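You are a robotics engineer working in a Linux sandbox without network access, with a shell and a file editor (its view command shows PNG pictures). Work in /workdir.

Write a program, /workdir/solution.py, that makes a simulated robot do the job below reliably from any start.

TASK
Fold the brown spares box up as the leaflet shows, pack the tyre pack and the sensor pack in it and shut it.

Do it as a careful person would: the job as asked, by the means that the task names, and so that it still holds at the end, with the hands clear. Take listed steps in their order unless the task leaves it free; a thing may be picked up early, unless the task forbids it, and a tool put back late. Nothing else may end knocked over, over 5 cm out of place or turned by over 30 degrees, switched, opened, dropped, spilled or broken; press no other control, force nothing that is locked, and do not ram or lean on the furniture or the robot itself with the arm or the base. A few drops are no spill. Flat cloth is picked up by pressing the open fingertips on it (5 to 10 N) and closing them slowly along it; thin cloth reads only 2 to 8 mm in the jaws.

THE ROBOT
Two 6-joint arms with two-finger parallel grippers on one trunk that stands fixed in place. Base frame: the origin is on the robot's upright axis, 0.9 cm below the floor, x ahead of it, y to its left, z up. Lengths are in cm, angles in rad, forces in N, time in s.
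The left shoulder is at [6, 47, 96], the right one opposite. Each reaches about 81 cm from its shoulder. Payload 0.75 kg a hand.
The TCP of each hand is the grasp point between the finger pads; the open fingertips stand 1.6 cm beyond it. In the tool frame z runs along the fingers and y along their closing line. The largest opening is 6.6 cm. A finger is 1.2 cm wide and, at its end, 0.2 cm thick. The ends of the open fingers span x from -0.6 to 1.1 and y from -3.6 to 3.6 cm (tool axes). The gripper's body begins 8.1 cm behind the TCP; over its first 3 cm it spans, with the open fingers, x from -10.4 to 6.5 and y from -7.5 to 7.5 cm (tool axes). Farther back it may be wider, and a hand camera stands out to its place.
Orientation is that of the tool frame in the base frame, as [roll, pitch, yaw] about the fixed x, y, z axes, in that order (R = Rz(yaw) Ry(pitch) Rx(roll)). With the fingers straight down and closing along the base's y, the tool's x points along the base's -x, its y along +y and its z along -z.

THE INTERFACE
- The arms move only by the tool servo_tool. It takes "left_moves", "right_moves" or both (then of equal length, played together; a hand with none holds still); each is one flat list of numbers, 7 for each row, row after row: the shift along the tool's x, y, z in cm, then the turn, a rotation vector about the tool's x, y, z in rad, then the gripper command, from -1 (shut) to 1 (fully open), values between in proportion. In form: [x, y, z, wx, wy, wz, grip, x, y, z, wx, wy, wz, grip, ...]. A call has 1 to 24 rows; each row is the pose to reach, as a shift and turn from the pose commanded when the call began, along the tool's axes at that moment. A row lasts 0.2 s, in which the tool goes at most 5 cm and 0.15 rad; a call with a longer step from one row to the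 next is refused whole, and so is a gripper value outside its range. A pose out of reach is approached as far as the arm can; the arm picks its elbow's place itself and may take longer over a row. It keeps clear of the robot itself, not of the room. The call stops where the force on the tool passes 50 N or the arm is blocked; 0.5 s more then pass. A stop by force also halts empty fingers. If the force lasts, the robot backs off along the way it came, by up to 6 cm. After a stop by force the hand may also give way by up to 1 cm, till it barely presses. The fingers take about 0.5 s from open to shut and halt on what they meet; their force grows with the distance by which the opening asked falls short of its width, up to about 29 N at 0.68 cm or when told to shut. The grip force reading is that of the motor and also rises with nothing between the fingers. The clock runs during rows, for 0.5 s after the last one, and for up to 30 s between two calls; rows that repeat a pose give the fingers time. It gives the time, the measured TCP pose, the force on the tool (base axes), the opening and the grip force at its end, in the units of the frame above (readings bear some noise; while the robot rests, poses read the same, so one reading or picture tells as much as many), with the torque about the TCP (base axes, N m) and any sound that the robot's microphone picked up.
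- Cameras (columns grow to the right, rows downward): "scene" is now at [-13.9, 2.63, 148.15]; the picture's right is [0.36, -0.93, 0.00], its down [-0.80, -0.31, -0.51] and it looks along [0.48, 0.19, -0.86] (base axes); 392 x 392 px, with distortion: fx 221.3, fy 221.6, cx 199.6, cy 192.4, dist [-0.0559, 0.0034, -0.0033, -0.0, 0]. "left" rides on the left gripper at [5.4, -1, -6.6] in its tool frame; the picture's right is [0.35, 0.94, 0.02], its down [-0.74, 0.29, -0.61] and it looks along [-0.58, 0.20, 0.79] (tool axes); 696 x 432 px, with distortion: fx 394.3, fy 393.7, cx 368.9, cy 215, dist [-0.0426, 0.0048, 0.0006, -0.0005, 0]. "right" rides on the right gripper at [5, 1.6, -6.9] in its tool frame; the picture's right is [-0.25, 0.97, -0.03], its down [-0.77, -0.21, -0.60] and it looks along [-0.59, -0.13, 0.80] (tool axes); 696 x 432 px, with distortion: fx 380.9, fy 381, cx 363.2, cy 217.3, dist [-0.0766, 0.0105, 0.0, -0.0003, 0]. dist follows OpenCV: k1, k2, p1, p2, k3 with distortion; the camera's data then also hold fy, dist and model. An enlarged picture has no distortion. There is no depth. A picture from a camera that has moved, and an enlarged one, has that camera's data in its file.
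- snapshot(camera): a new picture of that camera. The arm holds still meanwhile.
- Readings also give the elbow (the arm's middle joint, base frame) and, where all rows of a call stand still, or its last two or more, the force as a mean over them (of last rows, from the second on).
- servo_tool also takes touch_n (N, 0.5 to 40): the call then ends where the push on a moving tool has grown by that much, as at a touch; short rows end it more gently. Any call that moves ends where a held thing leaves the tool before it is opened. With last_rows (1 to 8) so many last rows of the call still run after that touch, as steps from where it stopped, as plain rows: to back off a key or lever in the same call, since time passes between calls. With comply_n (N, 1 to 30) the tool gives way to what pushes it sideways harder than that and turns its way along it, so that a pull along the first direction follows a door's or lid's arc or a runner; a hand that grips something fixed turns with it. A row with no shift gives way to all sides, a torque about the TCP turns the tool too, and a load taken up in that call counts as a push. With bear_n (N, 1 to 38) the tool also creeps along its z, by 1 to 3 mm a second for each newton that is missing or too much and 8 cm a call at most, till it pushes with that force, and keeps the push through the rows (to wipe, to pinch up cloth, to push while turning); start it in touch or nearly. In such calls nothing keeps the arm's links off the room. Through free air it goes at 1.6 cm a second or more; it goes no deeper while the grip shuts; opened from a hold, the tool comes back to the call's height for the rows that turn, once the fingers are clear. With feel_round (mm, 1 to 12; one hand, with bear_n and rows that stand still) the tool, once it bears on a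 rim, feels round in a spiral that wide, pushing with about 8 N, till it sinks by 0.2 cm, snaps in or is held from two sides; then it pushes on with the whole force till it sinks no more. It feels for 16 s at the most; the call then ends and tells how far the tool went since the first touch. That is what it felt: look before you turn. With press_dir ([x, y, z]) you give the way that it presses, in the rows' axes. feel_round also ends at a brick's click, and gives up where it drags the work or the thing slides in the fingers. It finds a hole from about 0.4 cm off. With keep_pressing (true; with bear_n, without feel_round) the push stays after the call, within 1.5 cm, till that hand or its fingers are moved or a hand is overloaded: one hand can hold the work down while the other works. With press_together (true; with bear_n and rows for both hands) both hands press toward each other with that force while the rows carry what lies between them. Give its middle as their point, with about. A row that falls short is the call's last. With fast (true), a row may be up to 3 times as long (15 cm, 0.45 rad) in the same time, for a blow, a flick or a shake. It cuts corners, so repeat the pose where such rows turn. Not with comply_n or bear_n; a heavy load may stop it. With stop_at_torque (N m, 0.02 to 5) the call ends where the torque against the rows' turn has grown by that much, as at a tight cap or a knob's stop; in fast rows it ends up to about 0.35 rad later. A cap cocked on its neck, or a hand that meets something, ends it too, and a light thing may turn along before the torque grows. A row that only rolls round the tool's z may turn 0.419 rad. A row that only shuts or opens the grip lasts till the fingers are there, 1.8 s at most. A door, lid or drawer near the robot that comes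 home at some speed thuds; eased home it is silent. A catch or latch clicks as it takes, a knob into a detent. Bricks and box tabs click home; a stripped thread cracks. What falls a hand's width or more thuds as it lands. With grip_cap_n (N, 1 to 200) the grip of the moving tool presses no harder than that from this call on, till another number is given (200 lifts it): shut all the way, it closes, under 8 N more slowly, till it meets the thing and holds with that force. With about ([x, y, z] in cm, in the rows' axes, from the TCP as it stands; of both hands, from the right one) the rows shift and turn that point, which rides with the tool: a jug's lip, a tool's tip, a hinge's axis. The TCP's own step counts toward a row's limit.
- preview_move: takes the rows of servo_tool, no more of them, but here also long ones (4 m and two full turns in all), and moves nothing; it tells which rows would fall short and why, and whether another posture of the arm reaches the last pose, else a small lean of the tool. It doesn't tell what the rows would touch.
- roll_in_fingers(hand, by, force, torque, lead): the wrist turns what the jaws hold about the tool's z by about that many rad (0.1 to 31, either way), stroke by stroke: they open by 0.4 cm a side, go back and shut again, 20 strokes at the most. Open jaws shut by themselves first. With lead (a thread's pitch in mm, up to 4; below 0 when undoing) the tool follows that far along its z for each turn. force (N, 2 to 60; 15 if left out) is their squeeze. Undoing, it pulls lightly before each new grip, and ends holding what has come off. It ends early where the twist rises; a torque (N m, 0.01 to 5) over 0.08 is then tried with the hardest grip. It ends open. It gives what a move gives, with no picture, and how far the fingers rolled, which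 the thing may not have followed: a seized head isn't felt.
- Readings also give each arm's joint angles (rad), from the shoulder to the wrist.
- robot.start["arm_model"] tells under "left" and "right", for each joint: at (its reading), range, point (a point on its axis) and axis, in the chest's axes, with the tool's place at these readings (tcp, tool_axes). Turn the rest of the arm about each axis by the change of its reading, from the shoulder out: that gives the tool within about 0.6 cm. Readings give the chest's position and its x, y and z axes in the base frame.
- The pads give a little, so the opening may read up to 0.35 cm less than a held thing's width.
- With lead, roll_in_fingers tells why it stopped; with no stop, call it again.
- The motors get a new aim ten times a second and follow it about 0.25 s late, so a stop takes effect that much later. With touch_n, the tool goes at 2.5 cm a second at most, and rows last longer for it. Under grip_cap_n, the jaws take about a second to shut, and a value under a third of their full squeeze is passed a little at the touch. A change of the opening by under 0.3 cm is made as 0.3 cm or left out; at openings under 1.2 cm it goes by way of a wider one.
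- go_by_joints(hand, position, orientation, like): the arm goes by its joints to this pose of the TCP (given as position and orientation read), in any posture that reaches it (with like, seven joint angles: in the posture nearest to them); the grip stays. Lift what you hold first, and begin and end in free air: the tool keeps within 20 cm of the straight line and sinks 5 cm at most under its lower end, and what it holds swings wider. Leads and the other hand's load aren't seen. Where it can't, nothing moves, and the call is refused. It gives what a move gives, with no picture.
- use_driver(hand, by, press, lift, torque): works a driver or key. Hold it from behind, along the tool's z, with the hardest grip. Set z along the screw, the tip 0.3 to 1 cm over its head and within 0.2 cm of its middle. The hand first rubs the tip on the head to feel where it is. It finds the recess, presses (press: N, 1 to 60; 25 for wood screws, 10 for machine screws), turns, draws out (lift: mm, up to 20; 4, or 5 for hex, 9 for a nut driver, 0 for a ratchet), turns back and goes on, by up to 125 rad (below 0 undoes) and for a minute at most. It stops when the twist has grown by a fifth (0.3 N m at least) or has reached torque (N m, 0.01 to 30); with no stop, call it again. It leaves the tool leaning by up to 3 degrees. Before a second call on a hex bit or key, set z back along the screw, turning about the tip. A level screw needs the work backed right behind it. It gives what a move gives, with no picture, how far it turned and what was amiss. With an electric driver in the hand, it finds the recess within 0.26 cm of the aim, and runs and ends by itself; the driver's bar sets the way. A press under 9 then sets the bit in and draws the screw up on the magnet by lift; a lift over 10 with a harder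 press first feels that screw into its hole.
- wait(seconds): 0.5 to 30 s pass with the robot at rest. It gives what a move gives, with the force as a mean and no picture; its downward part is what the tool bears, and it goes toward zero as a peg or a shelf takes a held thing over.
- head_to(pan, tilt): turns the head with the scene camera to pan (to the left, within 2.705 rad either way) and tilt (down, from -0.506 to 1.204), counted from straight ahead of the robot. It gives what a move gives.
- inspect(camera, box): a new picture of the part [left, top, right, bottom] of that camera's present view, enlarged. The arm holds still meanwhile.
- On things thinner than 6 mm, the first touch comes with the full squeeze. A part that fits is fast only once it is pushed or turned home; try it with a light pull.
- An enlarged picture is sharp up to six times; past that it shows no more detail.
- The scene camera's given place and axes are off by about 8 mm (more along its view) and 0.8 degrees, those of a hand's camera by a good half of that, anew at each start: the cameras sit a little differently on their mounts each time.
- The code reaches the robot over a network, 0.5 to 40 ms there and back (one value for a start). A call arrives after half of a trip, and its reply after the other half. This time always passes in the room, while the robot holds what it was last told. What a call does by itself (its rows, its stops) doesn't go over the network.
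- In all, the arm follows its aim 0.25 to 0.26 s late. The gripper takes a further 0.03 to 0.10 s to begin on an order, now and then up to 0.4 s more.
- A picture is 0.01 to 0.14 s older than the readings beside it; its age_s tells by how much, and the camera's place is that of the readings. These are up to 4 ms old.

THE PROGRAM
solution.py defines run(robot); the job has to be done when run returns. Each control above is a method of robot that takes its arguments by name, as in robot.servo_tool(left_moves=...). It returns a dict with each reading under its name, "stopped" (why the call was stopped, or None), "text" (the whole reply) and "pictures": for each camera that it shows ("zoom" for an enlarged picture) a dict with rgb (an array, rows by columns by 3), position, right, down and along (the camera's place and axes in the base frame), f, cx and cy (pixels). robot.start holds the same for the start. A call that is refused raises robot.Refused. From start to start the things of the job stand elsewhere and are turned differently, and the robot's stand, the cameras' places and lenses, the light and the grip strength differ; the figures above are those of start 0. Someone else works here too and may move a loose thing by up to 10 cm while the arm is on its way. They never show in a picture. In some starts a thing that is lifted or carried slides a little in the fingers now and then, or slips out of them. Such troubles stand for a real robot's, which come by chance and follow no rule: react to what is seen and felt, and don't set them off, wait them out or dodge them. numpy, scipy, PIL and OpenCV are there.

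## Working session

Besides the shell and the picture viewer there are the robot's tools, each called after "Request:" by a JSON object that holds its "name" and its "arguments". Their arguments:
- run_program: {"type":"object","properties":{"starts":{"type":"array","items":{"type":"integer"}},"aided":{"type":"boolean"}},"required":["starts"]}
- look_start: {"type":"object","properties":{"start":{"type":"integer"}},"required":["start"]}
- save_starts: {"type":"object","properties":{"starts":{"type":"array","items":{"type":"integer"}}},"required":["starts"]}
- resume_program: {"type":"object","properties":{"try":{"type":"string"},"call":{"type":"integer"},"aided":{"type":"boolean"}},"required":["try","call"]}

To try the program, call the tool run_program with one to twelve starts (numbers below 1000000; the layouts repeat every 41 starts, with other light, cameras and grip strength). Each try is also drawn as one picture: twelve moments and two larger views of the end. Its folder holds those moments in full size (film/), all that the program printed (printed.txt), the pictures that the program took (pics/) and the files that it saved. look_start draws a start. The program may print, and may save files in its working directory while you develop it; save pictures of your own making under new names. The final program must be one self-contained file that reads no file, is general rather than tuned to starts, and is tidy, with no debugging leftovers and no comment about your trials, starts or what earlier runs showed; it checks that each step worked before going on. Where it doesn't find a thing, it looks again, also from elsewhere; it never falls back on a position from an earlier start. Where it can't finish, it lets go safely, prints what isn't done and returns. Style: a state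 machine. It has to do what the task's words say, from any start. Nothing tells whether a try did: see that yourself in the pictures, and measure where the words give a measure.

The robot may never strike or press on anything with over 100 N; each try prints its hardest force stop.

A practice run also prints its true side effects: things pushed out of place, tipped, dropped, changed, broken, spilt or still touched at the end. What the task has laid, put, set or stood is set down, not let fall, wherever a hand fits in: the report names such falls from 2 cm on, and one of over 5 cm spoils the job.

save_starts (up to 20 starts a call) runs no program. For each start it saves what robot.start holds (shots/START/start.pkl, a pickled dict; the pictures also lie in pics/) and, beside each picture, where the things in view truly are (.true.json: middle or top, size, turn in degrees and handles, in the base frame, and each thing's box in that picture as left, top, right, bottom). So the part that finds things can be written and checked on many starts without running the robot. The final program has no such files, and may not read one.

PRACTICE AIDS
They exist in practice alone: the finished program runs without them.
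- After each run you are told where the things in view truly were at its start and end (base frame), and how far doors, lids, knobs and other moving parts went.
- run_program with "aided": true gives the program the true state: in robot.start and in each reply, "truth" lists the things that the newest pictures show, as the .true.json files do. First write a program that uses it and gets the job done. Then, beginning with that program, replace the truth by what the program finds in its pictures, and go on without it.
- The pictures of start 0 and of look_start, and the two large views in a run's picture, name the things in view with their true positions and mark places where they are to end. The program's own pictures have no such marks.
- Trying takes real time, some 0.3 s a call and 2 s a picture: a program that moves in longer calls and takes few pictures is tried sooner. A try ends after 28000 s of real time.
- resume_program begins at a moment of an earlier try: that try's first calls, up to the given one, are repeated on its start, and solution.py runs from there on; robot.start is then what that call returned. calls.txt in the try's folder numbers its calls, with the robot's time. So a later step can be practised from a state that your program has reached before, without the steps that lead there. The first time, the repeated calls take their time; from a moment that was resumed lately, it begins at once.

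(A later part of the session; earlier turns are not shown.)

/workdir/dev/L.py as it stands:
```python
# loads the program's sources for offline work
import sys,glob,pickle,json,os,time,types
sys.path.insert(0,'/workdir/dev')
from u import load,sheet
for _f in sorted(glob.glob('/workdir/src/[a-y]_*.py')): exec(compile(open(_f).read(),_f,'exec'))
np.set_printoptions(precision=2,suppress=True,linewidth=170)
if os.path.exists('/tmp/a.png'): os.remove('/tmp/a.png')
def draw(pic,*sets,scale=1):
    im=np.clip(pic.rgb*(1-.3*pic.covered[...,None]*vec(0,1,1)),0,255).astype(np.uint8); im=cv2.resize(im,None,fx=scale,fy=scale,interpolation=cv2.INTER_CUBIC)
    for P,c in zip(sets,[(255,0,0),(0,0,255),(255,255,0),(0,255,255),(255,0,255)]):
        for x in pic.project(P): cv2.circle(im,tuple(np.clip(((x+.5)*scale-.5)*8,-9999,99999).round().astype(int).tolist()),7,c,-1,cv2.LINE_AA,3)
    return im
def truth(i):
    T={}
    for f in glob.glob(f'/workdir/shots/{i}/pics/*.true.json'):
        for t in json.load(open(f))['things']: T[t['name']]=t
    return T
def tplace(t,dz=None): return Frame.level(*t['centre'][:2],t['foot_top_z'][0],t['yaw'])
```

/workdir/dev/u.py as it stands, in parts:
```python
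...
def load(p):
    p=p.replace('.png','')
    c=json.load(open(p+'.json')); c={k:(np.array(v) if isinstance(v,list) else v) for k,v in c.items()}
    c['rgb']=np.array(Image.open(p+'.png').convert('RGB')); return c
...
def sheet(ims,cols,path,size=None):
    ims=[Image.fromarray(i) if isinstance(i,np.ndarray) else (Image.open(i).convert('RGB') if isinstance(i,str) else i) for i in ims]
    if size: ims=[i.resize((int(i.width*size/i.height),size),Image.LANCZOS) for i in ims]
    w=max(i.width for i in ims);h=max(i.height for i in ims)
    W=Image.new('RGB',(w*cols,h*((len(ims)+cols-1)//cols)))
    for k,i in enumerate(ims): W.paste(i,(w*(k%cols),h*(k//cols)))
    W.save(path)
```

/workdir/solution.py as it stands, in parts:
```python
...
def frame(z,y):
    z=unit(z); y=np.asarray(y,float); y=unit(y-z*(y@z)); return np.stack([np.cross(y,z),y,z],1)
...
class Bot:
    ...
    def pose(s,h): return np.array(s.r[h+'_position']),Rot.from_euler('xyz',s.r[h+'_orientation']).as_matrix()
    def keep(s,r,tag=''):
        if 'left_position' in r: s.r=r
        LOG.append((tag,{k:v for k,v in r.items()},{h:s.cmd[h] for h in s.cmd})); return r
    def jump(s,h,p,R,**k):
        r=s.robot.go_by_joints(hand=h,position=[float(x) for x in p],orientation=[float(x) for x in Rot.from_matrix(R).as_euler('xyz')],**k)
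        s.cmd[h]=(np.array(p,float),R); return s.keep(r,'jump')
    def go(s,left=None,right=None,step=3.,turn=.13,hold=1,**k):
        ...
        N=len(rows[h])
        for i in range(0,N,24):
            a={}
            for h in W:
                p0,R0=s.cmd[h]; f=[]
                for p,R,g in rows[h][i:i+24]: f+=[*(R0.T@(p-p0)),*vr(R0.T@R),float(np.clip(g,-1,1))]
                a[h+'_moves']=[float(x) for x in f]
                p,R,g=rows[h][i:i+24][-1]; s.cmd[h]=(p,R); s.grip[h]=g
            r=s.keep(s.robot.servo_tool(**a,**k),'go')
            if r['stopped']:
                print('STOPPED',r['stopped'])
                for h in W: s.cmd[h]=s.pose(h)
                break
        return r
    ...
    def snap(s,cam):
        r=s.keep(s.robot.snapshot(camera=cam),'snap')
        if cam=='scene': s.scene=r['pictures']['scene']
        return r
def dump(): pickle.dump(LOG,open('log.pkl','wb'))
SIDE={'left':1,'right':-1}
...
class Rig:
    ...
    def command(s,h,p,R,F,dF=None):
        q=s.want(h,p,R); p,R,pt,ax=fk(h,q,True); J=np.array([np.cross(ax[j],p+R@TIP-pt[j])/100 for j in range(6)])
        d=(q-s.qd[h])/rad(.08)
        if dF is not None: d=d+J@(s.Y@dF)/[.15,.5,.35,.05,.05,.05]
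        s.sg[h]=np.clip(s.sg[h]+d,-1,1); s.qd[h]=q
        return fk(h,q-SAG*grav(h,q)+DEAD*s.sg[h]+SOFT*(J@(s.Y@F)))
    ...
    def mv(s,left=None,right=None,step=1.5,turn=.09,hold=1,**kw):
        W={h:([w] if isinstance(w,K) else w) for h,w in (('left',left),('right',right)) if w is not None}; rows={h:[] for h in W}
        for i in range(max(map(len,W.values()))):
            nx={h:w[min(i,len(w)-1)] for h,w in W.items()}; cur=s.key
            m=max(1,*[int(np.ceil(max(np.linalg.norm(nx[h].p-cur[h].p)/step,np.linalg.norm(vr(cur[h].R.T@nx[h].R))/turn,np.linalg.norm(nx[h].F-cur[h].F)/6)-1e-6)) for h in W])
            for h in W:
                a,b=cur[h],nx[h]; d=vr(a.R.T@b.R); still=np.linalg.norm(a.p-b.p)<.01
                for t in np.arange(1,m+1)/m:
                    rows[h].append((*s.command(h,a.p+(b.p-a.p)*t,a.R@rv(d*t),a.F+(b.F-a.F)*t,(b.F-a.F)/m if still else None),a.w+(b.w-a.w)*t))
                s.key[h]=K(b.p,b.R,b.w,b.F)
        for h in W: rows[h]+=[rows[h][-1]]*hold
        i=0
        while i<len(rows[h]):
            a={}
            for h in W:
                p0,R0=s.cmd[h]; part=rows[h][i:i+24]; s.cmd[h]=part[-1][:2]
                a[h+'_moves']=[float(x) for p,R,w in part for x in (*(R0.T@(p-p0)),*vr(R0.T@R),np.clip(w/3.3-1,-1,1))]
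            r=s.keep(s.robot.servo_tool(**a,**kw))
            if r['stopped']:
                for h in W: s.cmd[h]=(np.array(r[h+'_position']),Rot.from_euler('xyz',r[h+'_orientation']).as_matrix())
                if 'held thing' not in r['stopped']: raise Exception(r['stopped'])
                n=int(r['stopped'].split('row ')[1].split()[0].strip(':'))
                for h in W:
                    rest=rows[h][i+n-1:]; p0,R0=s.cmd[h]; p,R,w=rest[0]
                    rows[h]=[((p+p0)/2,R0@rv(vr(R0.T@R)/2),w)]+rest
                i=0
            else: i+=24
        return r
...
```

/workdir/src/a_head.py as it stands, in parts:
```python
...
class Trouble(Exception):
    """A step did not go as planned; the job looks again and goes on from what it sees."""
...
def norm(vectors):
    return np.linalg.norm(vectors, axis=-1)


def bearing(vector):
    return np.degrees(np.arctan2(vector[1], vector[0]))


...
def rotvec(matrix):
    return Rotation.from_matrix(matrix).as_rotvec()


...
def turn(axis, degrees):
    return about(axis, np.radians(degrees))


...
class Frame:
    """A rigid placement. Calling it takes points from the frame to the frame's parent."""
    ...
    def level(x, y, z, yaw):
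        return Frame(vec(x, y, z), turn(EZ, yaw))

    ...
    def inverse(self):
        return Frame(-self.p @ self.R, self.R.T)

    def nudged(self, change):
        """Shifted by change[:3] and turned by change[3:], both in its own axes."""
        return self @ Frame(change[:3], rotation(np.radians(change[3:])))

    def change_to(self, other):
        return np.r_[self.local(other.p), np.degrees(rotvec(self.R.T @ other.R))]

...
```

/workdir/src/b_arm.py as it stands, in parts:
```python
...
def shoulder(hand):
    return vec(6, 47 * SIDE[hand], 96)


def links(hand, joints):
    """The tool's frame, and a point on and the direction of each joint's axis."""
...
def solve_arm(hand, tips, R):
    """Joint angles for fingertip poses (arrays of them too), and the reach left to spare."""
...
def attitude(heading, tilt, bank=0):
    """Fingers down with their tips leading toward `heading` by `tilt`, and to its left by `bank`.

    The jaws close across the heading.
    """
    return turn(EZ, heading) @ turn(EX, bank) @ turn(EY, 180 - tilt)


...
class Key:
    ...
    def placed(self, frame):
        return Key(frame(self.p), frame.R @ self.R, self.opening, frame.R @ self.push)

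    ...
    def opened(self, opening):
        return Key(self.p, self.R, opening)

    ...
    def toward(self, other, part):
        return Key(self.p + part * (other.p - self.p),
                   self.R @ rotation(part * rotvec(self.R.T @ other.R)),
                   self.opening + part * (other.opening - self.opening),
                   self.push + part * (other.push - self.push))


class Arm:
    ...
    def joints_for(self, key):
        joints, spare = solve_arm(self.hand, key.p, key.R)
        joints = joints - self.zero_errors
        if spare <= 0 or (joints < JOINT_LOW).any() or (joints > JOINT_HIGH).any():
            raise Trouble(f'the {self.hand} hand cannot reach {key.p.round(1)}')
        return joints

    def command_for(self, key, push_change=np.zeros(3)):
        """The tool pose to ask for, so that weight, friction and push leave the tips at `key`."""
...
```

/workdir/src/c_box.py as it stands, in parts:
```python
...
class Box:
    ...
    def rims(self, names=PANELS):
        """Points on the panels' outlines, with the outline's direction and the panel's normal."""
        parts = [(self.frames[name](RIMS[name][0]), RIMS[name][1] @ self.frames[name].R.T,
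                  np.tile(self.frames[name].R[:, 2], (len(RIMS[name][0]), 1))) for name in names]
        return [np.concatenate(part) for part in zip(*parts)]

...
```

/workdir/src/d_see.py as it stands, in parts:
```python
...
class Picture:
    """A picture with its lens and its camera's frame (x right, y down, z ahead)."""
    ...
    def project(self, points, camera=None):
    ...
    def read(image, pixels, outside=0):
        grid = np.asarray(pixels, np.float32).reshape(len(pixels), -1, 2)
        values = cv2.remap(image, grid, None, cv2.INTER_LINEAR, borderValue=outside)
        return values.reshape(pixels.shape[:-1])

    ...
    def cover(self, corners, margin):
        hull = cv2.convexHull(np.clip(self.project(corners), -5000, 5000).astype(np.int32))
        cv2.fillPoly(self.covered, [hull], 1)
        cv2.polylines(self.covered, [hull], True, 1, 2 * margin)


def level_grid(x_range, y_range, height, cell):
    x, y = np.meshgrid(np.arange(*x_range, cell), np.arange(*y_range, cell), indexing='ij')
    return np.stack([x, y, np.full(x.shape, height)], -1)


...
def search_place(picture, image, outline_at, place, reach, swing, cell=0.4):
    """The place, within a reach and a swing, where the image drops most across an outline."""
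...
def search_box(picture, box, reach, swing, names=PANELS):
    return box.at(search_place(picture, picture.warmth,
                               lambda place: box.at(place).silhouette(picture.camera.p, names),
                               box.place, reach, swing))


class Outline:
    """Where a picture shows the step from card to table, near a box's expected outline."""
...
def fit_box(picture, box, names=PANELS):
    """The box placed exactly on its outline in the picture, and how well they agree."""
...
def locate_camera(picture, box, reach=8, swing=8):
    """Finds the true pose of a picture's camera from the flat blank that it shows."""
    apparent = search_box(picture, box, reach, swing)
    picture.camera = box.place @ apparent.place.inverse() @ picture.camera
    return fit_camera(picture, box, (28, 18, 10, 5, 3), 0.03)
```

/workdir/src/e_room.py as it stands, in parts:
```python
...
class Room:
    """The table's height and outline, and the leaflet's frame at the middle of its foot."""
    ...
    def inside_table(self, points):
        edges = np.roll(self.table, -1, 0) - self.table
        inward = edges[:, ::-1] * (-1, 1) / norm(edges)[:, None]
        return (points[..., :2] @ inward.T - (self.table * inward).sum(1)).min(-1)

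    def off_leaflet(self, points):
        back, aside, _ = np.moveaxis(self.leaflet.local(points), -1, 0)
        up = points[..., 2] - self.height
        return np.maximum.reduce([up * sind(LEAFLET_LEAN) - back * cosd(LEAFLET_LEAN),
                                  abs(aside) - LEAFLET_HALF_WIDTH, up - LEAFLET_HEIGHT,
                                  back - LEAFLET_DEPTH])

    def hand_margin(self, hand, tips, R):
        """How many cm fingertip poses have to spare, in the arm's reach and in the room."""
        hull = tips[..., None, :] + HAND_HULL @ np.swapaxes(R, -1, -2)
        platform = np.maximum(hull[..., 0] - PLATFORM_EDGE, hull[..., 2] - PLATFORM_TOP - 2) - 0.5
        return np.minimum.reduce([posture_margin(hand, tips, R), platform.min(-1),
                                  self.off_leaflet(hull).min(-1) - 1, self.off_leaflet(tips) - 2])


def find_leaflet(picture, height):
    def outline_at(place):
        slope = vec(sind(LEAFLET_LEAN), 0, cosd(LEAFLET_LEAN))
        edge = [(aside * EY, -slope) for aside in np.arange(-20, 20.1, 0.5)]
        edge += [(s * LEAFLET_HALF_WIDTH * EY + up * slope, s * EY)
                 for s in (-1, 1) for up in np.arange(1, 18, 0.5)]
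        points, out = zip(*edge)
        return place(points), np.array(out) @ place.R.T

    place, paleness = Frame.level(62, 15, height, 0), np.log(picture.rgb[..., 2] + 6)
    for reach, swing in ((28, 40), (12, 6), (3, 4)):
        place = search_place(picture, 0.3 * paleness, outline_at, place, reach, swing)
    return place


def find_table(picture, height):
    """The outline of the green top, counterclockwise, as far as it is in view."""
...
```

View /tmp/a.png

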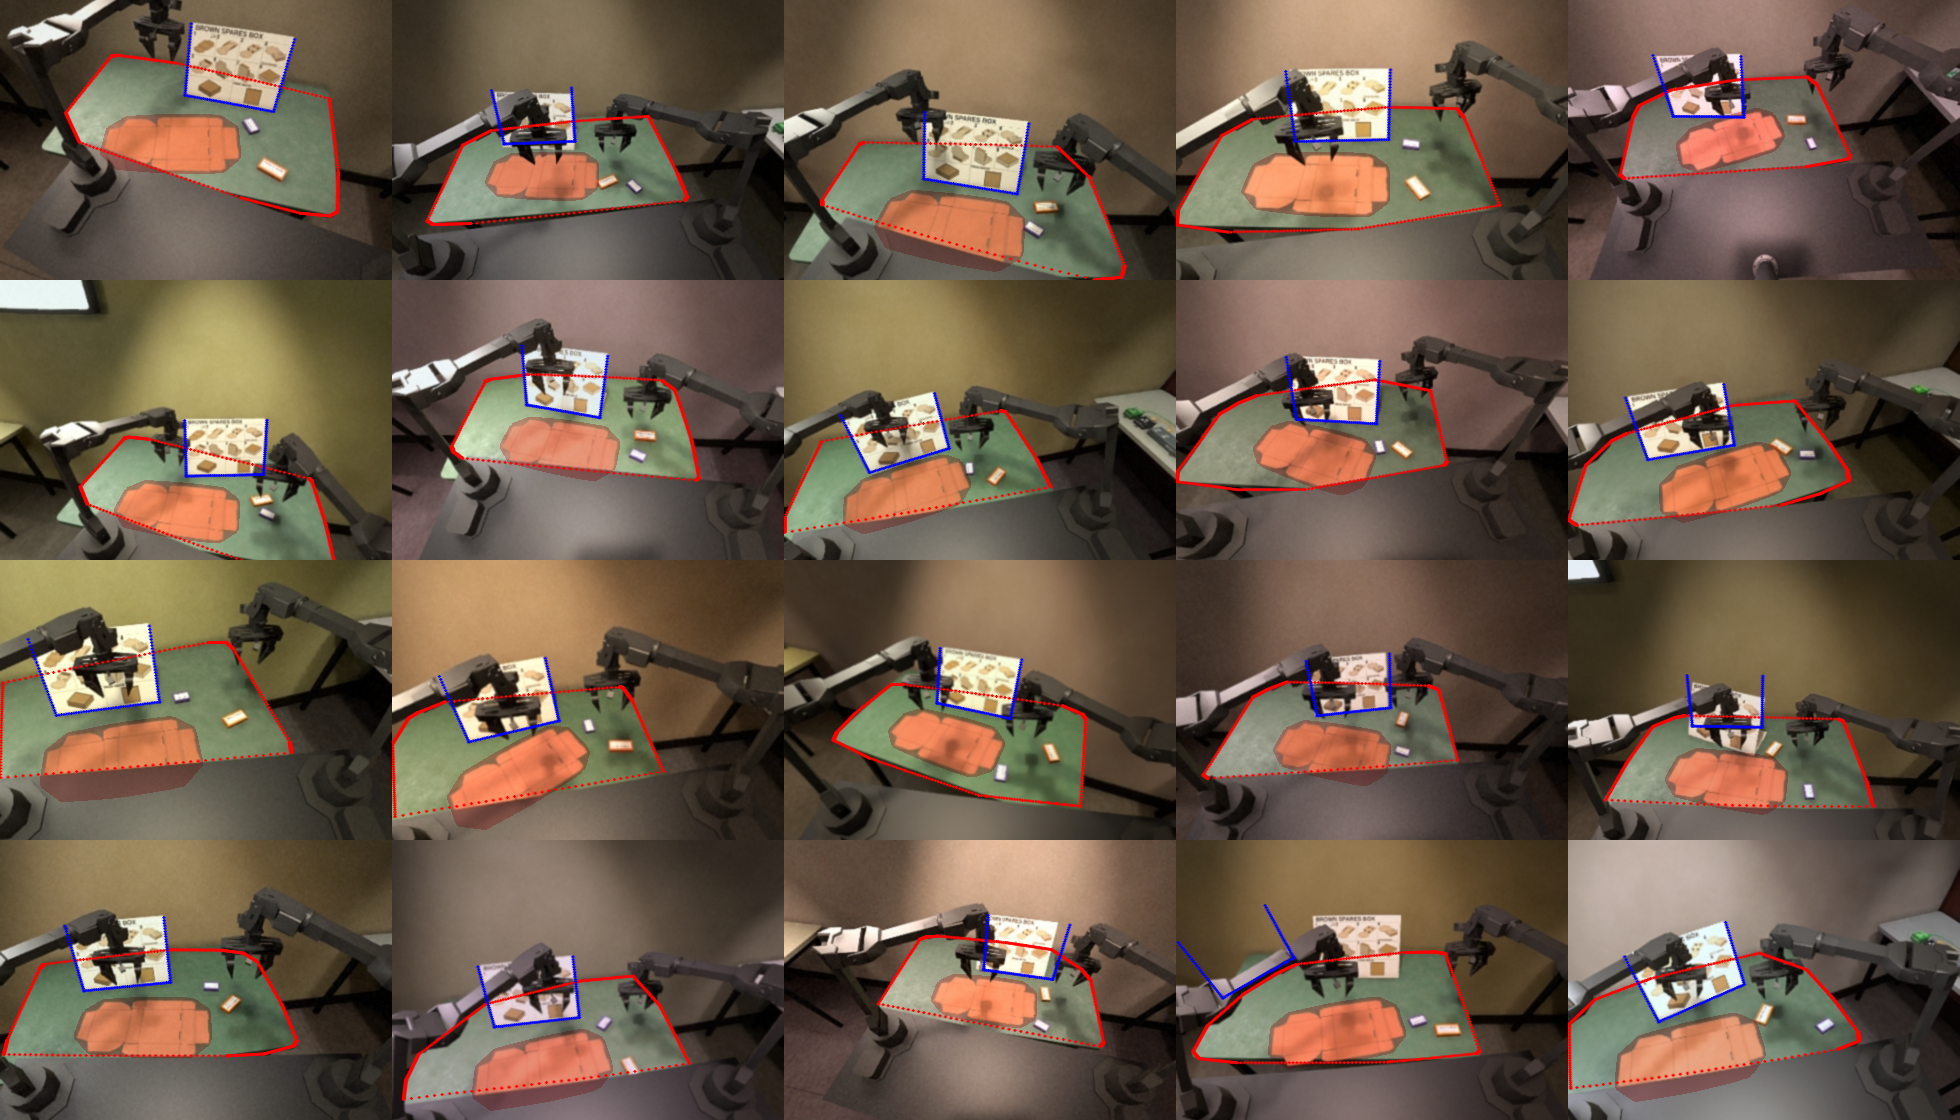

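```bash
cd /workdir/src && python3 - <<'EOF'
s=open('e_room.py').read()
s=s.replace("""    place, paleness = Frame.level(62, 15, height, 0), np.log(picture.rgb[..., 2] + 6)
    for reach, swing in ((28, 40), (12, 6), (3, 4)):
        place = search_place(picture, 0.3 * paleness, outline_at, place, reach, swing)
""","""    blue = picture.rgb[..., 2].copy()
    table = picture.read(blue, picture.project(level_grid((28, 60), (-30, 55), height, 2)))
    paleness = 0.3 * np.log(np.maximum(blue, np.percentile(table, 30)))
    place = Frame.level(62, 15, height, 0)
    for reach, swing in ((28, 40), (12, 6), (3, 4)):
        place = search_place(picture, paleness, outline_at, place, reach, swing)
""")
open('e_room.py','w').write(s)
EOF
cat > f_rig.py <<'EOF'
# ---------------------------------------------------------------- moving and looking

FULL_OPENING = 6.6
FULL_GRIP = 200
ROWS_PER_CALL = 24


@dataclass(frozen=True)
class Fly:
    """A hand goes through free air to a key pose."""
    hand: str
    key: Key

    @property
    def paths(self):
        return {self.hand: [self.key]}


@dataclass(frozen=True)
class Move:
    """Hands follow key poses together, in rows of at most `stride` cm and `swing` degrees."""
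    paths: dict
    stride: float = 1.5
    swing: float = 5.2
    still_rows: int = 1
    dwell: float = 0.0
    grip: float = FULL_GRIP


def move(hand, *keys, **manner):
    return Move({hand: keys}, **manner)


def parked(hand):
    return Key(vec(31, 50 * SIDE[hand], 98), attitude(0, 0))


class Rig:
    """The robot, with its arms and its cameras corrected as far as they are calibrated."""

    def __init__(self, robot):
        self.robot = robot
        self.arms = {hand: Arm(hand) for hand in SIDE}
        self.room = self.overview = self.readings = None
        self.scene_error = Frame.level(0, 0, 0, 0)
        self.clicks = 0
        self.note(robot.start)

    def note(self, reply):
        if 'left_position' in reply:
            self.readings = reply
            for hand, arm in self.arms.items():
                arm.read_joints = np.delete(reply[f'{hand}_joint angles'], 2)
        self.clicks += sum(line.count('click') for line in re.findall('heard:.*', reply['text']))

    def call(self, control, **arguments):
        try:
            reply = getattr(self.robot, control)(**arguments)
        except self.robot.Refused as refusal:
            raise Trouble(f'{control} was refused: {refusal}') from None
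        self.note(reply)
        return reply

    def tips(self, hand):
        """Where the fingertips are now."""
        tool = self.arms[hand].tool()
        return Key(tool(FINGERTIP), tool.R, max(self.readings[f'{hand}_width'], 0))

    def flight_margin(self, hand, stations):
        """By how much a way in joint angles keeps clear, or at least as clear as its ends."""
        way = np.concatenate([np.linspace(a, b, 9) for a, b in zip(stations, stations[1:])])
        hull = np.array([links(hand, joints)[0](FINGERTIP + np.r_[HAND_HULL, [[0, 0, 0]]])
                         for joints in way + self.arms[hand].zero_errors])
        margins = (self.room.off_leaflet(hull).min(1) - 4,
                   hull[..., 2].min(1) - self.room.height - 10)
        return min(margin.min() - min(0, margin[0], margin[-1]) + 0.5 for margin in margins)

    def route(self, hand, goal):
        start = self.arms[hand].read_joints
        if self.room is None or self.flight_margin(hand, [start, goal]) > 0:
            return []
        bends = itertools.product((0, 0.15, -0.15), (0, -0.15, -0.3, -0.5), (0, 0.25, 0.5))
        for bend in sorted(bends, key=norm):
            station = np.clip((start + goal) / 2 + (*bend, 0, 0, 0), JOINT_LOW, JOINT_HIGH)
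            if self.flight_margin(hand, [start, station, goal]) > 0:
                return [station]
        raise Trouble(f'the {hand} hand has no clear way')

    def fly(self, hand, key):
        arm = self.arms[hand]
        goal = arm.joints_for(key)
        for joints in [*self.route(hand, goal), goal]:
            arm.aimed_joints, arm.key = arm.read_joints, None
            tool = arm.command_for(key) if joints is goal else links(hand, joints)[0]
            reply = self.call('go_by_joints', hand=hand, position=tool.p.tolist(),
                              orientation=Rotation.from_matrix(tool.R).as_euler('xyz').tolist(),
                              like=np.insert(joints, 2, 0).tolist())
            if reply['stopped']:
                raise Trouble(reply['stopped'])
        arm.commanded, arm.key = tool, key.opened(self.tips(hand).opening)

    def take_over(self, hand):
        """Goes on from where the hand is, after a stop has dropped its last command."""
        arm = self.arms[hand]
        arm.commanded = links(hand, arm.read_joints)[0]
        if arm.key is None:
            arm.key, arm.aimed_joints = self.tips(hand), arm.read_joints

    def rows_for(self, step):
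        """For each row, each moving hand's tool pose to ask for and its opening."""
        rows = []
        for index in range(max(map(len, step.paths.values()))):
            legs = {hand: (self.arms[hand].key, path[min(index, len(path) - 1)])
                    for hand, path in step.paths.items()}
            count = max(1, *(int(np.ceil(max(
                norm(b.p - a.p) / step.stride, np.degrees(norm(rotvec(a.R.T @ b.R))) / step.swing,
                norm(b.push - a.push) / 6) - 1e-6)) for a, b in legs.values()))
            for part in np.arange(1, count + 1) / count:
                rows.append({})
                for hand, (a, b) in legs.items():
                    key, arm = a.toward(b, part), self.arms[hand]
                    push_change = (b.push - a.push) / count * (norm(b.p - a.p) < 0.01)
                    rows[-1][hand], arm.key = (arm.command_for(key, push_change), key.opening), b
        return rows + rows[-1:] * step.still_rows

    def eased(self, rows):
        """The rows, with more put in wherever one lies too far from the one before."""
        last, result = {hand: self.arms[hand].commanded for hand in rows[0]}, []
        for row in rows:
            changes = {hand: last[hand].change_to(tool) for hand, (tool, _) in row.items()}
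            count = 1 + int(max(max(norm(c[:3]) / 4.5, norm(c[3:]) / 8.4) for c in changes.values()))
            result += [{hand: (last[hand].nudged(changes[hand] * part / count), row[hand][1])
                        for hand in row} for part in range(1, count + 1)]
            last = {hand: tool for hand, (tool, _) in row.items()}
        return result

    def follow(self, step):
        rows = self.eased(self.rows_for(step))
        while rows:
            batch, moves = rows[:ROWS_PER_CALL], {}
            for hand in step.paths:
                arm, numbers = self.arms[hand], []
                for tool, opening in (row[hand] for row in batch):
                    change = arm.commanded.change_to(tool)
                    numbers += [*change[:3], *np.radians(change[3:]),
                                np.clip(2 * opening / FULL_OPENING - 1, -1, 1)]
                moves[f'{hand}_moves'], arm.commanded = list(map(float, numbers)), batch[-1][hand][0]
            stopped = self.call('servo_tool', grip_cap_n=step.grip, **moves)['stopped']
            if stopped and 'held thing' not in stopped:
                raise Trouble(stopped)
            if stopped:
                for hand in step.paths:
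                    self.take_over(hand)
                at_row = re.search(r'row (\d+)', stopped)
                rows = self.eased(rows[(int(at_row[1]) if at_row else len(batch)) - 1:])
            else:
                rows = rows[ROWS_PER_CALL:]
        if step.dwell:
            self.call('wait', seconds=float(np.clip(step.dwell, 0.5, 30)))

    def play(self, script, frame):
        """Runs steps whose key poses are given in a frame."""
        for step in script:
            if isinstance(step, Fly):
                self.fly(step.hand, step.key.placed(frame))
            else:
                self.follow(replace(step, paths={hand: [key.placed(frame) for key in path]
                                                 for hand, path in step.paths.items()}))

    def park(self):
        for hand in SIDE:
            if norm(self.tips(hand).p - parked(hand).p) > 4:
                self.fly(hand, parked(hand))

    def look_around(self):
        self.overview = Picture(self.call('snapshot', camera='scene')['pictures']['scene'])
        self.overview.camera = self.scene_error @ self.overview.camera
        return self.overview

    def look_at(self, points, border):
        """An enlarged scene picture of the points, with a border in cm."""
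        pixels = self.overview.project(np.concatenate(
            [points + border * way for way in (EX, -EX, EY, -EY)]))
        size = self.overview.rgb.shape[0]
        half = min(np.ptp(pixels, axis=0).max(), size) / 2
        middle = np.clip((pixels.min(0) + pixels.max(0)) / 2, half, size - half)
        part = [int(edge) for edge in (*(middle - half), *(middle + half))]
        picture = Picture(self.call('inspect', camera='scene', box=part)['pictures']['zoom'])
        picture.camera = self.scene_error @ picture.camera
        return picture

    def look_from(self, hand):
        """A picture from a hand's camera with the fingers covered, and the camera's given mount."""
        picture = Picture(self.call('snapshot', camera=hand)['pictures'][hand])
        arm, half = self.arms[hand], self.tips(hand).opening / 2
        mount = links(hand, arm.read_joints)[0].inverse() @ picture.camera
        picture.camera = (arm.tool() @ mount).nudged(arm.camera_error)
        finger = np.array([*itertools.product((-0.6, 1.1), (half, half + 0.3), (1.6,)),
                           *itertools.product((-1.5, 1.8), (half, half + 2.2), (-4.5,))])
        for side in (1, -1):
            picture.cover(arm.tool()(finger * (1, side, 1)), 22)
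        return picture, mount


EOF
cat > g_calib.py <<'EOF'
# ---------------------------------------------------------------- calibration on the flat blank

VIEWS_PER_HAND = 10
ERROR_SPREAD = vec(1.5, 1.5, 1.5, 3, 3, 3, 0.4, 0.4, 0.6, 0.5, 0.5, 0.5)
POSE_SCATTER = vec(0.04, 0.04, 0.04, 0.1, 0.1, 0.1)


@dataclass
class Sighting:
    """A hand's camera as the blank shows it to stand, in the box frame, at the read joints."""
    hand: str
    joints: np.ndarray
    mount: Frame
    camera: Frame
    weight: np.ndarray


def viewpoints(hand, mount, place, room):
    """Safe poses that show the blank and tell the most about the arm's errors, as a short tour."""
    options = []
    for along, aside, tilt, roll, distance in itertools.product(
            (-10, 0, 10, 22), (-35, 0, 35), (5, 28, 50), range(-150, 151, 50), (21, 28)):
        target = place(vec(0, along, 0))
        R = attitude(bearing(target - shoulder(hand)) + aside, tilt) @ turn(EZ, roll)
        gaze = R @ mount.R[:, 2]
        eye = target - distance * gaze
        key = Key(eye + R @ (FINGERTIP - mount.p), R)
        hull = np.r_[key.p + HAND_HULL @ R.T, [key.p]]
        if (gaze[2] < -0.62 and hull[:, 2].min() > room.height + 8 and abs(key.p[1]) < 45
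                and room.off_leaflet(hull).min() > 6 and room.hand_margin(hand, key.p, R) > 2):
            joints = solve_arm(hand, key.p, R)[0]
            _, points, axes = links(hand, joints)
            by_joint = np.r_[np.radians(np.cross(axes, eye - points)).T, axes.T]
            effect = np.c_[by_joint, np.kron(np.eye(2), R @ mount.R), np.eye(6)[:, [0, 1, 2, 5]]]
            options.append((key, joints, effect / POSE_SCATTER[:, None]))
    if len(options) < VIEWS_PER_HAND:
        raise Trouble(f'the {hand} hand cannot look at the blank')
    known, chosen = np.diag(np.r_[ERROR_SPREAD, 3, 3, 3, 3] ** -2.0), []
    for _ in range(VIEWS_PER_HAND):
        gains = np.linalg.slogdet([known + effect.T @ effect for *_, effect in options])[1]
        chosen.append(options.pop(gains.argmax()))
        known = known + chosen[-1][2].T @ chosen[-1][2]
    return [key for key, joints, _ in sorted(chosen, key=lambda option: option[1][5])]


def sight_blank(rig, hand, box):
    picture, mount = rig.look_from(hand)
    agreement, information = locate_camera(picture, box)
    if agreement < 0.6:
        raise Trouble('the blank is not clear in the picture')
    spread = 4 * np.linalg.inv(information) + np.diag(POSE_SCATTER ** 2)
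    return Sighting(hand, rig.arms[hand].read_joints, mount, box.place.inverse() @ picture.camera,
                    np.linalg.cholesky(np.linalg.inv(spread)).T)


def adjust(sightings, place):
    """The arms' errors and the blank's place that explain the sightings, and each one's misfit."""
    def unpack(values):
        return (dict(zip(SIDE, values[4:].reshape(2, 12))),
                place.nudged(vec(*values[:3], 0, 0, values[3])))

    def misses(values):
        errors, blank = unpack(values)
        return np.array([s.weight @ (blank @ s.camera).change_to(
            (links(s.hand, s.joints + np.radians(errors[s.hand][:6]))[0] @ s.mount)
            .nudged(errors[s.hand][6:])) for s in sightings])

    spread = np.r_[5, 5, 5, 5, ERROR_SPREAD, ERROR_SPREAD]
    fit = least_squares(lambda values: np.r_[misses(values).ravel(), values / spread], np.zeros(28))
    return *unpack(fit.x), np.sqrt((misses(fit.x) ** 2).mean(1))


def calibrate(rig, box):
    """Finds the errors of the arms' joints and cameras, and gives the blank's true place."""
    sightings = []
    for hand in SIDE:
        for key in viewpoints(hand, rig.look_from(hand)[1], box.place, rig.room):
            try:
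                rig.fly(hand, key)
                rig.call('wait', seconds=0.5)
                sightings.append(sight_blank(rig, hand, box))
            except Trouble as trouble:
                print(f'one view is left out: {trouble}')
        rig.park()
    while min(sum(s.hand == hand for s in sightings) for hand in SIDE) >= 6:
        errors, place, misfits = adjust(sightings, box.place)
        if misfits.max() < 2.5:
            for hand, arm in rig.arms.items():
                arm.zero_errors, arm.camera_error = np.radians(errors[hand][:6]), errors[hand][6:]
            return box.at(place)
        del sightings[misfits.argmax()]
    raise Trouble('the views of the blank disagree')


EOF
cat > /workdir/dev/z_dev.py <<'EOF'

# ======== development wrapper ========
import builtins, pickle, time, traceback
np.set_printoptions(precision=2, suppress=True, linewidth=170)
_OUT = open('out.txt', 'w')
def print(*a, **k): builtins.print('#%d t%.0f' % (DEV.n, DEV.t), *a, **k, file=_OUT, flush=True)
class DEV: n = 0; t = 0; T = {}; log = []; seen = []; rig = None; job = None; note = ''
class Spy:
    def __init__(s, robot):
        s._r = robot; s.start = robot.start; s.Refused = robot.Refused; s._keep('start', robot.start)
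    def _keep(s, name, r):
        DEV.t = r.get('t', DEV.t)
        for t in r.get('truth', []): DEV.T[t['name']] = t
        DEV.seen = [t['name'] for t in r.get('truth', [])]
        x = [l for l in r['text'].split('\n') if l and not l.startswith(('t:', 'left_', 'right_', 'chest', 'head', 'truth', 'left joints', 'right joints'))]
        if x and not r['pictures']: print('  MSG', str(x)[:260])
        if r['pictures'] and name != 'start':
            pics = {}
            for c, p in r['pictures'].items():
                pics[c] = dict(p); pics[c]['rgb'] = cv2.imencode('.png', np.asarray(p['rgb'], np.uint8))[1]
            rig = DEV.rig; job = DEV.job
            DEV.log.append(dict(n=DEV.n, pics=pics, T=dict(DEV.T), seen=DEV.seen, note=DEV.note,
                readings={k: v for k, v in rig.readings.items() if k not in ('pictures', 'truth', 'arm_model')},
                scene_error=(rig.scene_error.p, rig.scene_error.R), cal={h: (a.zero_errors, a.camera_error) for h, a in rig.arms.items()},
                box=job and job.box and (job.box.place.p, job.box.place.yaw, dict(job.box.angles))))
    def __getattr__(s, name):
        def f(**k):
            DEV.n += 1; r = getattr(s._r, name)(**k); s._keep(name, r); return r
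        return f
_init = Rig.__init__
def _i(s, robot): DEV.rig = s; _init(s, robot)
Rig.__init__ = _i
def true_place():
    t = DEV.T['brown spares box']; c = vec(*t['centre'][:2]); a = []
    for n, (u, v) in (('lid flap', (0, 30.2)), ('left lid wing', (-8.2, 22.08)), ('right lid wing', (8.2, 22.08)), ('lid', (0, 13.95))):
        x = DEV.T.get('brown spares box ' + n)
        if x and x['name'] in DEV.seen and abs(x['pivot'][2] - t['centre'][2]) < .3: a.append((bearing(vec(*x['pivot'][:2]) - c) - bearing((u, v)), v * v))
    yaw = np.average([x[0] for x in a], weights=[x[1] for x in a]) if a else t['yaw']
    return Frame.level(*c, (t['centre'][2] + sum(t['foot_top_z'])) / 3 - .15, float(np.clip(yaw, t['yaw'] - .5, t['yaw'] + .5)))
_run = globals().get('run')
def run(robot):
    t0 = time.time()
    try: (globals().get('main') or _run)(Spy(robot))
    except Exception: print(traceback.format_exc(limit=-4)[-900:])
    print('real time %.0f cpu %.0f' % (time.time() - t0, time.process_time()))
    pickle.dump(DEV.log, open('log.pkl', 'wb'))
EOF
cat > /workdir/dev/x1.py <<'EOF'
def main(robot):
    rig=Rig(robot); rig.park(); rig.call('head_to',pan=.15,tilt=.98); p=rig.look_around()
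    box=search_box(p,Box(Frame.level(42,12,74,0)),32,50)
    table=find_table(p,74); p.cover(box.rims()[0],2); rig.room=Room(74,table,find_leaflet(p,74))
    z=rig.look_at(box.rims()[0],3); box,a=fit_box(z,box); print('survey',true_place().change_to(box.place),a,rig.room.leaflet.p,rig.room.leaflet.yaw)
    global adjust
    _a=adjust
    def adjust(s,p):
        o=_a(s,p); print('misfit',o[2]); return o
    box=calibrate(rig,box); print('cal',true_place().change_to(box.place))
    for h,a in rig.arms.items(): print(h,np.degrees(a.zero_errors),a.camera_error)
    rig.look_at(box.rims()[0],3); rig.look_at(np.array([[20,15,74],[65,15,74],[20,-45,74],[65,-45,74.]]),0)
EOF
cat > /workdir/dev/mk <<'EOF'
#!/bin/bash
# mk: final program; mk dev [extra files]: with the development wrapper
cd /workdir; cat src/[a-y]_*.py > solution.py
if [ "$1" = dev ]; then shift; cd dev; cat z_dev.py "$@" >> ../solution.py; fi
python3 -c "compile(open('/workdir/solution.py').read(),'s','exec')"
EOF
cat > /workdir/dev/o <<'EOF'
#!/bin/bash
# o [n]: print out.txt of the last n runs, and keep their logs in /tmp/data
mkdir -p /tmp/data
for r in $(ls -d /workdir/runs/* | tail -${1:-1}); do echo "== $(basename $r)"; [ -f $r/log.pkl ] && mv $r/log.pkl /tmp/data/$(basename $r).pkl; cat $r/out.txt; done
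EOF
/workdir/dev/mk dev x1.py; cd /workdir; cat > /tmp/t.py <<'EOF'
import sys; sys.path.insert(0,'/workdir/dev')
from L import *
R=pickle.load(open('dev/rooms.pkl','rb'))
for i in (0,2,10,12,3):
    st=pickle.load(open(f'shots/{i}/start.pkl','rb')); bp,by,table,lp,ly,_=R[i]; room=Room(74,table,Frame.level(*lp,ly))
    rig=Rig(types.SimpleNamespace(start=st)); rig.room=room; print(room.inside_table(vec(40,0,0)))
    for h in SIDE:
        t0=time.time(); m=rig.arms[h].tool().inverse()@Picture(st['pictures'][h]).camera
        ks=viewpoints(h,m,Frame.level(*bp,by),room); rig.arms[h].read_joints=rig.arms[h].joints_for(parked(h)); o=[]
        for k in ks+[parked(h)]:
            q=rig.arms[h].joints_for(k)
            try: o.append(len(rig.route(h,q)))
            except Trouble: o.append('X')
            rig.arms[h].read_joints=q
        print(i,h,o,round(time.time()-t0,1))
EOF
python3 /tmp/t.py
```

```text
16.315574447231306
0 left [0, 0, 0, 0, 1, 0, 0, 0, 0, 0, 0] 0.3
0 right [0, 1, 0, 0, 0, 0, 0, 0, 0, 0, 0] 0.1
17.0
2 left [0, 0, 0, 0, 0, 1, 0, 0, 0, 0, 0] 0.2
2 right [0, 0, 0, 1, 0, 0, 1, 0, 0, 0, 0] 0.2
16.5
10 left [0, 0, 0, 0, 1, 1, 0, 0, 0, 0, 0] 0.2
10 right [0, 0, 0, 0, 0, 0, 0, 0, 0, 0, 0] 0.2
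16.920651042533915
12 left [0, 0, 1, 0, 1, 0, 0, 0, 0, 0, 0] 0.3
12 right [0, 0, 0, 0, 0, 1, 0, 0, 0, 0, 0] 0.2
15.650612881608811
3 left [0, 0, 0, 0, 0, 1, 0, 0, 0, 0, 0] 0.3
3 right [0, 0, 0, 0, 0, 1, 0, 0, 0, 0, 0] 0.2
```

Request:
{"name": "run_program", "arguments": {"starts": [18,2], "aided": true}}

```text
start 18: the program ran to its end; ended at 93 s after 77 calls; force stops 0; side effects: none; picture: runs/056_start18/film.png
truly, at the start (base frame, cm): brown spares box middle [39.9, 3.4, 74.7], turned 6.0 degrees; tyre pack middle [34.4, -36.0, 75.5], turned -93.0 degrees; brown spares box inside top [39.8, 3.5, 74.9], turned 6.0 degrees; sensor pack middle [40.4, -24.4, 75.4], turned 104.0 degrees; brown spares box back wall middle [38.7, 14.6, 74.7], turned to -0.0 degrees (shut 90.0, open 0.0); brown spares box left side middle [28.6, 2.2, 74.7], turned to 0.0 degrees (shut 90.0, open 0.0); brown spares box left back ear middle [27.5, 13.4, 74.7], turned to 0.0 degrees (shut 90.0, open 0.0); brown spares box right side middle [51.1, 4.5, 74.7], turned to -0.0 degrees (shut 90.0, open 0.0); brown spares box front wall middle [41.0, -7.9, 74.7], turned to -0.0 degrees (shut 90.0, open 0.0); brown spares box left front ear middle [29.8, -9.0, 74.7], turned to -0.0 degrees (shut 90.0, open 0.0); brown spares box right back ear middle [49.9, 15.7, 74.7], turned to 0.0 degrees (shut 90.0, open 0.0); brown spares box lid middle [37.6, 25.4, 74.7], turned to 0.0 degrees (shut 90.0, open 0.0); brown spares box left lid wing middle [27.4, 24.7, 74.7], turned to 0.0 degrees (shut 90.0, open 0.0); brown spares box wall top middle [41.3, -10.9, 74.7], turned to -0.0 degrees (shut 90.0, open 0.0); brown spares box inner wall middle [41.6, -13.8,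 74.7], turned to -0.0 degrees (shut 90.0, open 0.0); brown spares box right front ear middle [52.2, -6.7, 74.7], turned to -0.0 degrees (shut 90.0, open 0.0)
truly, at the end (base frame, cm): brown spares box middle [39.9, 3.4, 74.7], turned 6.0 degrees; tyre pack middle [34.4, -36.0, 75.5], turned -93.0 degrees; brown spares box inside top [39.8, 3.5, 74.9], turned 6.0 degrees; sensor pack middle [40.4, -24.4, 75.4], turned 104.0 degrees; brown spares box lid flap middle [36.5, 35.7, 74.7], turned to 0.0 degrees (shut 90.0, open 0.0); brown spares box lid middle [37.6, 25.4, 74.7], turned to 0.0 degrees (shut 90.0, open 0.0); brown spares box left lid wing middle [27.4, 24.7, 74.7], turned to 0.0 degrees (shut 90.0, open 0.0); brown spares box right lid wing middle [47.8, 26.8, 74.7], turned to 0.0 degrees (shut 90.0, open 0.0); brown spares box back wall middle [38.7, 14.6, 74.7], turned to -0.0 degrees (shut 90.0, open 0.0); brown spares box left back ear middle [27.5, 13.4, 74.7], turned to 0.0 degrees (shut 90.0, open 0.0)
truly, parts that move: brown spares box back wall turns from 90 (shut) to 0 (open) degrees: -0 at the start, -0 to -0 on the way, -0 at the end; brown spares box left side turns from 90 (shut) to 0 (open) degrees: 0 at the start, 0 to 0 on the way, 0 at the end; brown spares box left back ear turns from 90 (shut) to 0 (open) degrees: 0 at the start, 0 to 0 on the way, 0 at the end; brown spares box right side turns from 90 (shut) to 0 (open) degrees: -0 at the start, -0 to -0 on the way, -0 at the end; brown spares box front wall turns from 90 (shut) to 0 (open) degrees: -0 at the start, -0 to -0 on the way, -0 at the end; brown spares box left front ear turns from 90 (shut) to 0 (open) degrees: -0 at the start, -0 to -0 on the way, -0 at the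 end; brown spares box right back ear turns from 90 (shut) to 0 (open) degrees: 0 at the start, 0 to 0 on the way, 0 at the end; brown spares box lid turns from 90 (shut) to 0 (open) degrees: 0 at the start, 0 to 0 on the way, 0 at the end

start 2: the program ran to its end; ended at 65 s after 62 calls; force stops 0; side effects: none; picture: runs/056_start2/film.png
truly, at the start (base frame, cm): brown spares box middle [30.7, 18.8, 75.0], turned 6.0 degrees; tyre pack middle [48.1, -8.4, 75.7], turned 109.0 degrees; brown spares box inside top [30.7, 18.9, 75.2], turned 6.0 degrees; sensor pack middle [36.5, -4.9, 75.8], turned 66.0 degrees; brown spares box inner wall middle [32.5, 1.6, 75.0], turned to -0.0 degrees (shut 90.0, open 0.0); brown spares box wall top middle [32.2, 4.5, 75.0], turned to -0.0 degrees (shut 90.0, open 0.0); brown spares box front wall middle [31.9, 7.5, 75.0], turned to -0.0 degrees (shut 90.0, open 0.0); brown spares box right back ear middle [40.8, 31.1, 75.0], turned to 0.0 degrees (shut 90.0, open 0.0); spares box leaflet middle [60.7, 25.9, 88.1], turned -86.0 degrees; brown spares box right lid wing middle [38.6, 42.2, 75.0], turned to 0.0 degrees (shut 90.0, open 0.0); brown spares box right front ear middle [43.1, 8.7, 75.0], turned to -0.0 degrees (shut 90.0, open 0.0); brown spares box back wall middle [29.6, 30.0, 75.0], turned to -0.0 degrees (shut 90.0, open 0.0); brown spares box left front ear middle [20.7, 6.4, 75.0], turned to -0.0 degrees (shut 90.0, open 0.0); brown spares box lid middle [28.4, 40.8, 75.0], turned to 0.0 degrees (shut 90.0, open 0.0); brown spares box right side middle [42.0, 19.9, 75.0], turned to -0.0 degrees (shut 90.0, open 0.0); brown spares box lid flap middle [27.4, 51.0, 75.0], turned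 to 0.0 degrees (shut 90.0, open 0.0)
truly, at the end (base frame, cm): brown spares box middle [30.7, 18.8, 75.0], turned 6.0 degrees; tyre pack middle [48.1, -8.4, 75.7], turned 109.0 degrees; brown spares box inside top [30.7, 18.9, 75.2], turned 6.0 degrees; sensor pack middle [36.5, -4.9, 75.8], turned 66.0 degrees; brown spares box lid flap middle [27.4, 51.0, 75.0], turned to 0.0 degrees (shut 90.0, open 0.0); brown spares box lid middle [28.4, 40.8, 75.0], turned to 0.0 degrees (shut 90.0, open 0.0); brown spares box right lid wing middle [38.6, 42.2, 75.0], turned to 0.0 degrees (shut 90.0, open 0.0); brown spares box back wall middle [29.6, 30.0, 75.0], turned to -0.0 degrees (shut 90.0, open 0.0); brown spares box right back ear middle [40.8, 31.1, 75.0], turned to 0.0 degrees (shut 90.0, open 0.0); brown spares box left back ear middle [18.3, 28.8, 75.0], turned to 0.0 degrees (shut 90.0, open 0.0); brown spares box right side middle [42.0, 19.9, 75.0], turned to -0.0 degrees (shut 90.0, open 0.0); spares box leaflet middle [60.7, 25.9, 88.1], turned -86.0 degrees; brown spares box left side middle [19.5, 17.6, 75.0], turned to -0.0 degrees (shut 90.0, open 0.0)
truly, parts that move: brown spares box inner wall turns from 90 (shut) to 0 (open) degrees: -0 at the start, -0 to -0 on the way, -0 at the end; brown spares box wall top turns from 90 (shut) to 0 (open) degrees: -0 at the start, -0 to -0 on the way, -0 at the end; brown spares box front wall turns from 90 (shut) to 0 (open) degrees: -0 at the start, -0 to -0 on the way, -0 at the end; brown spares box right back ear turns from 90 (shut) to 0 (open) degrees: 0 at the start, 0 to 0 on the way, 0 at the end; brown spares box right lid wing turns from 90 (shut) to 0 (open) degrees: 0 at the start, 0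 to 0 on the way, 0 at the end; brown spares box right front ear turns from 90 (shut) to 0 (open) degrees: -0 at the start, -0 to -0 on the way, -0 at the end; brown spares box back wall turns from 90 (shut) to 0 (open) degrees: -0 at the start, -0 to -0 on the way, -0 at the end; brown spares box left front ear turns from 90 (shut) to 0 (open) degrees: -0 at the start, -0 to -0 on the way, -0 at the end
```

```bash
/workdir/dev/o 2
```

```text
== 056_start18
#5 t4 survey [-0.08 -0.57 -0.58  0.    0.   -0.06] 0.8496420047732697 [72.2 -0.4 74. ] -6.000000000000001
#23 t27 one view is left out: the blank is not clear in the picture
#75 t92 misfit [0.97 1.01 1.56 0.95 0.71 1.46 1.18 0.78 0.82 0.63 0.54 0.23 0.42 0.59 0.47 0.74 0.25 0.44 0.48]
#75 t92 cal [-0.41  0.09 -0.01  0.    0.   -0.22]
#75 t92 left [ 1.25  0.13  0.   -3.24  0.4   3.8 ] [-0.36 -0.01  0.01  0.29  0.1   0.02]
#75 t92 right [-0.25 -0.27  0.22  0.86  0.95  0.04] [ 0.02 -0.03 -0.23  0.02  0.27  0.18]
#77 t92 real time 74 cpu 9
== 056_start2
#5 t4 survey [-0.68 -0.88 -0.88  0.    0.    0.56] 0.6904761904761905 [51.  24.8 74. ] 6.000000000000001
#16 t17 one view is left out: go_by_joints was refused: it found no way there; nothing moved
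#17 t17 one view is left out: go_by_joints was refused: it found no way there; nothing moved
#18 t17 one view is left out: go_by_joints was refused: it found no way there; nothing moved
#21 t20 one view is left out: the blank is not clear in the picture
#22 t20 one view is left out: go_by_joints was refused: it found no way there; nothing moved
#62 t65 Traceback (most recent call last):
  File "solution.py", line 1034, in run
    try: (globals().get('main') or _run)(Spy(robot))
         ~~~~~~~~~~~~~~~~~~~~~~~~~~~~~~~^^^^^^^^^^^^
  File "solution.py", line 1047, in main
    box=calibrate(rig,box); print('cal',true_place().change_to(box.place))
  File "solution.py", line 989, in calibrate
    raise Trouble('the views of the blank disagree')
<run_path>.Trouble: the views of the blank disagree

#62 t65 real time 54 cpu 7
```

```bash
cd /workdir; cat >> dev/L.py <<'EOF'
def logs(pat):
    for f in sorted(glob.glob(f'/tmp/data/{pat}*.pkl')):
        L=pickle.load(open(f,'rb'))
        for e in L:
            e['cam'],p=list(e['pics'].items())[0]; p['rgb']=cv2.imdecode(p['rgb'],1); e['pic']=p
        yield os.path.basename(f)[:-4],L
class DEV: T={}; seen=[]
_s=open('/workdir/dev/z_dev.py').read(); exec(_s[_s.index('def true_place'):_s.index('_run =')])
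def tp(e): DEV.T=e['T']; DEV.seen=e['seen']; return true_place()
def fake(e,cal=False):
    r=dict(e['readings']); r['pictures']={e['cam']:e['pic']}
    rig=Rig(types.SimpleNamespace(start=r,snapshot=lambda **k:r,Refused=KeyError))
    if cal:
        for h,a in rig.arms.items(): a.zero_errors,a.camera_error=e['cal'][h]
    return rig
EOF
cat > /tmp/t.py <<'EOF'
import sys; sys.path.insert(0,'/workdir/dev')
from L import *
ims=[]
for name,Lg in logs('056'):
    box=Box(tp(Lg[-2] if Lg[-2]['cam']=='zoom' else Lg[1]))
    for e in Lg:
        if e['cam']!='left': continue
        p,m=fake(e).look_from(e['cam'])
        try: a,H=locate_camera(p,box)
        except Trouble: continue
        o=Outline(p,box,4); mi=o.misses(box.place,p.camera); im=draw(p)
        for x,n,d in zip(o.pixels,o.normals,mi): cv2.line(im,tuple(x.astype(int).tolist()),tuple((x-n*d*10).astype(int).tolist()),(255,0,0))
        cv2.putText(im,'%s %.2f'%(name,a),(5,20),0,.7,(255,255,0)); ims.append(im)
print(len(ims)); sheet(ims[1:10]+ims[-3:],3,'/tmp/a.png',390)
EOF
python3 /tmp/t.py
```

```text
17
```

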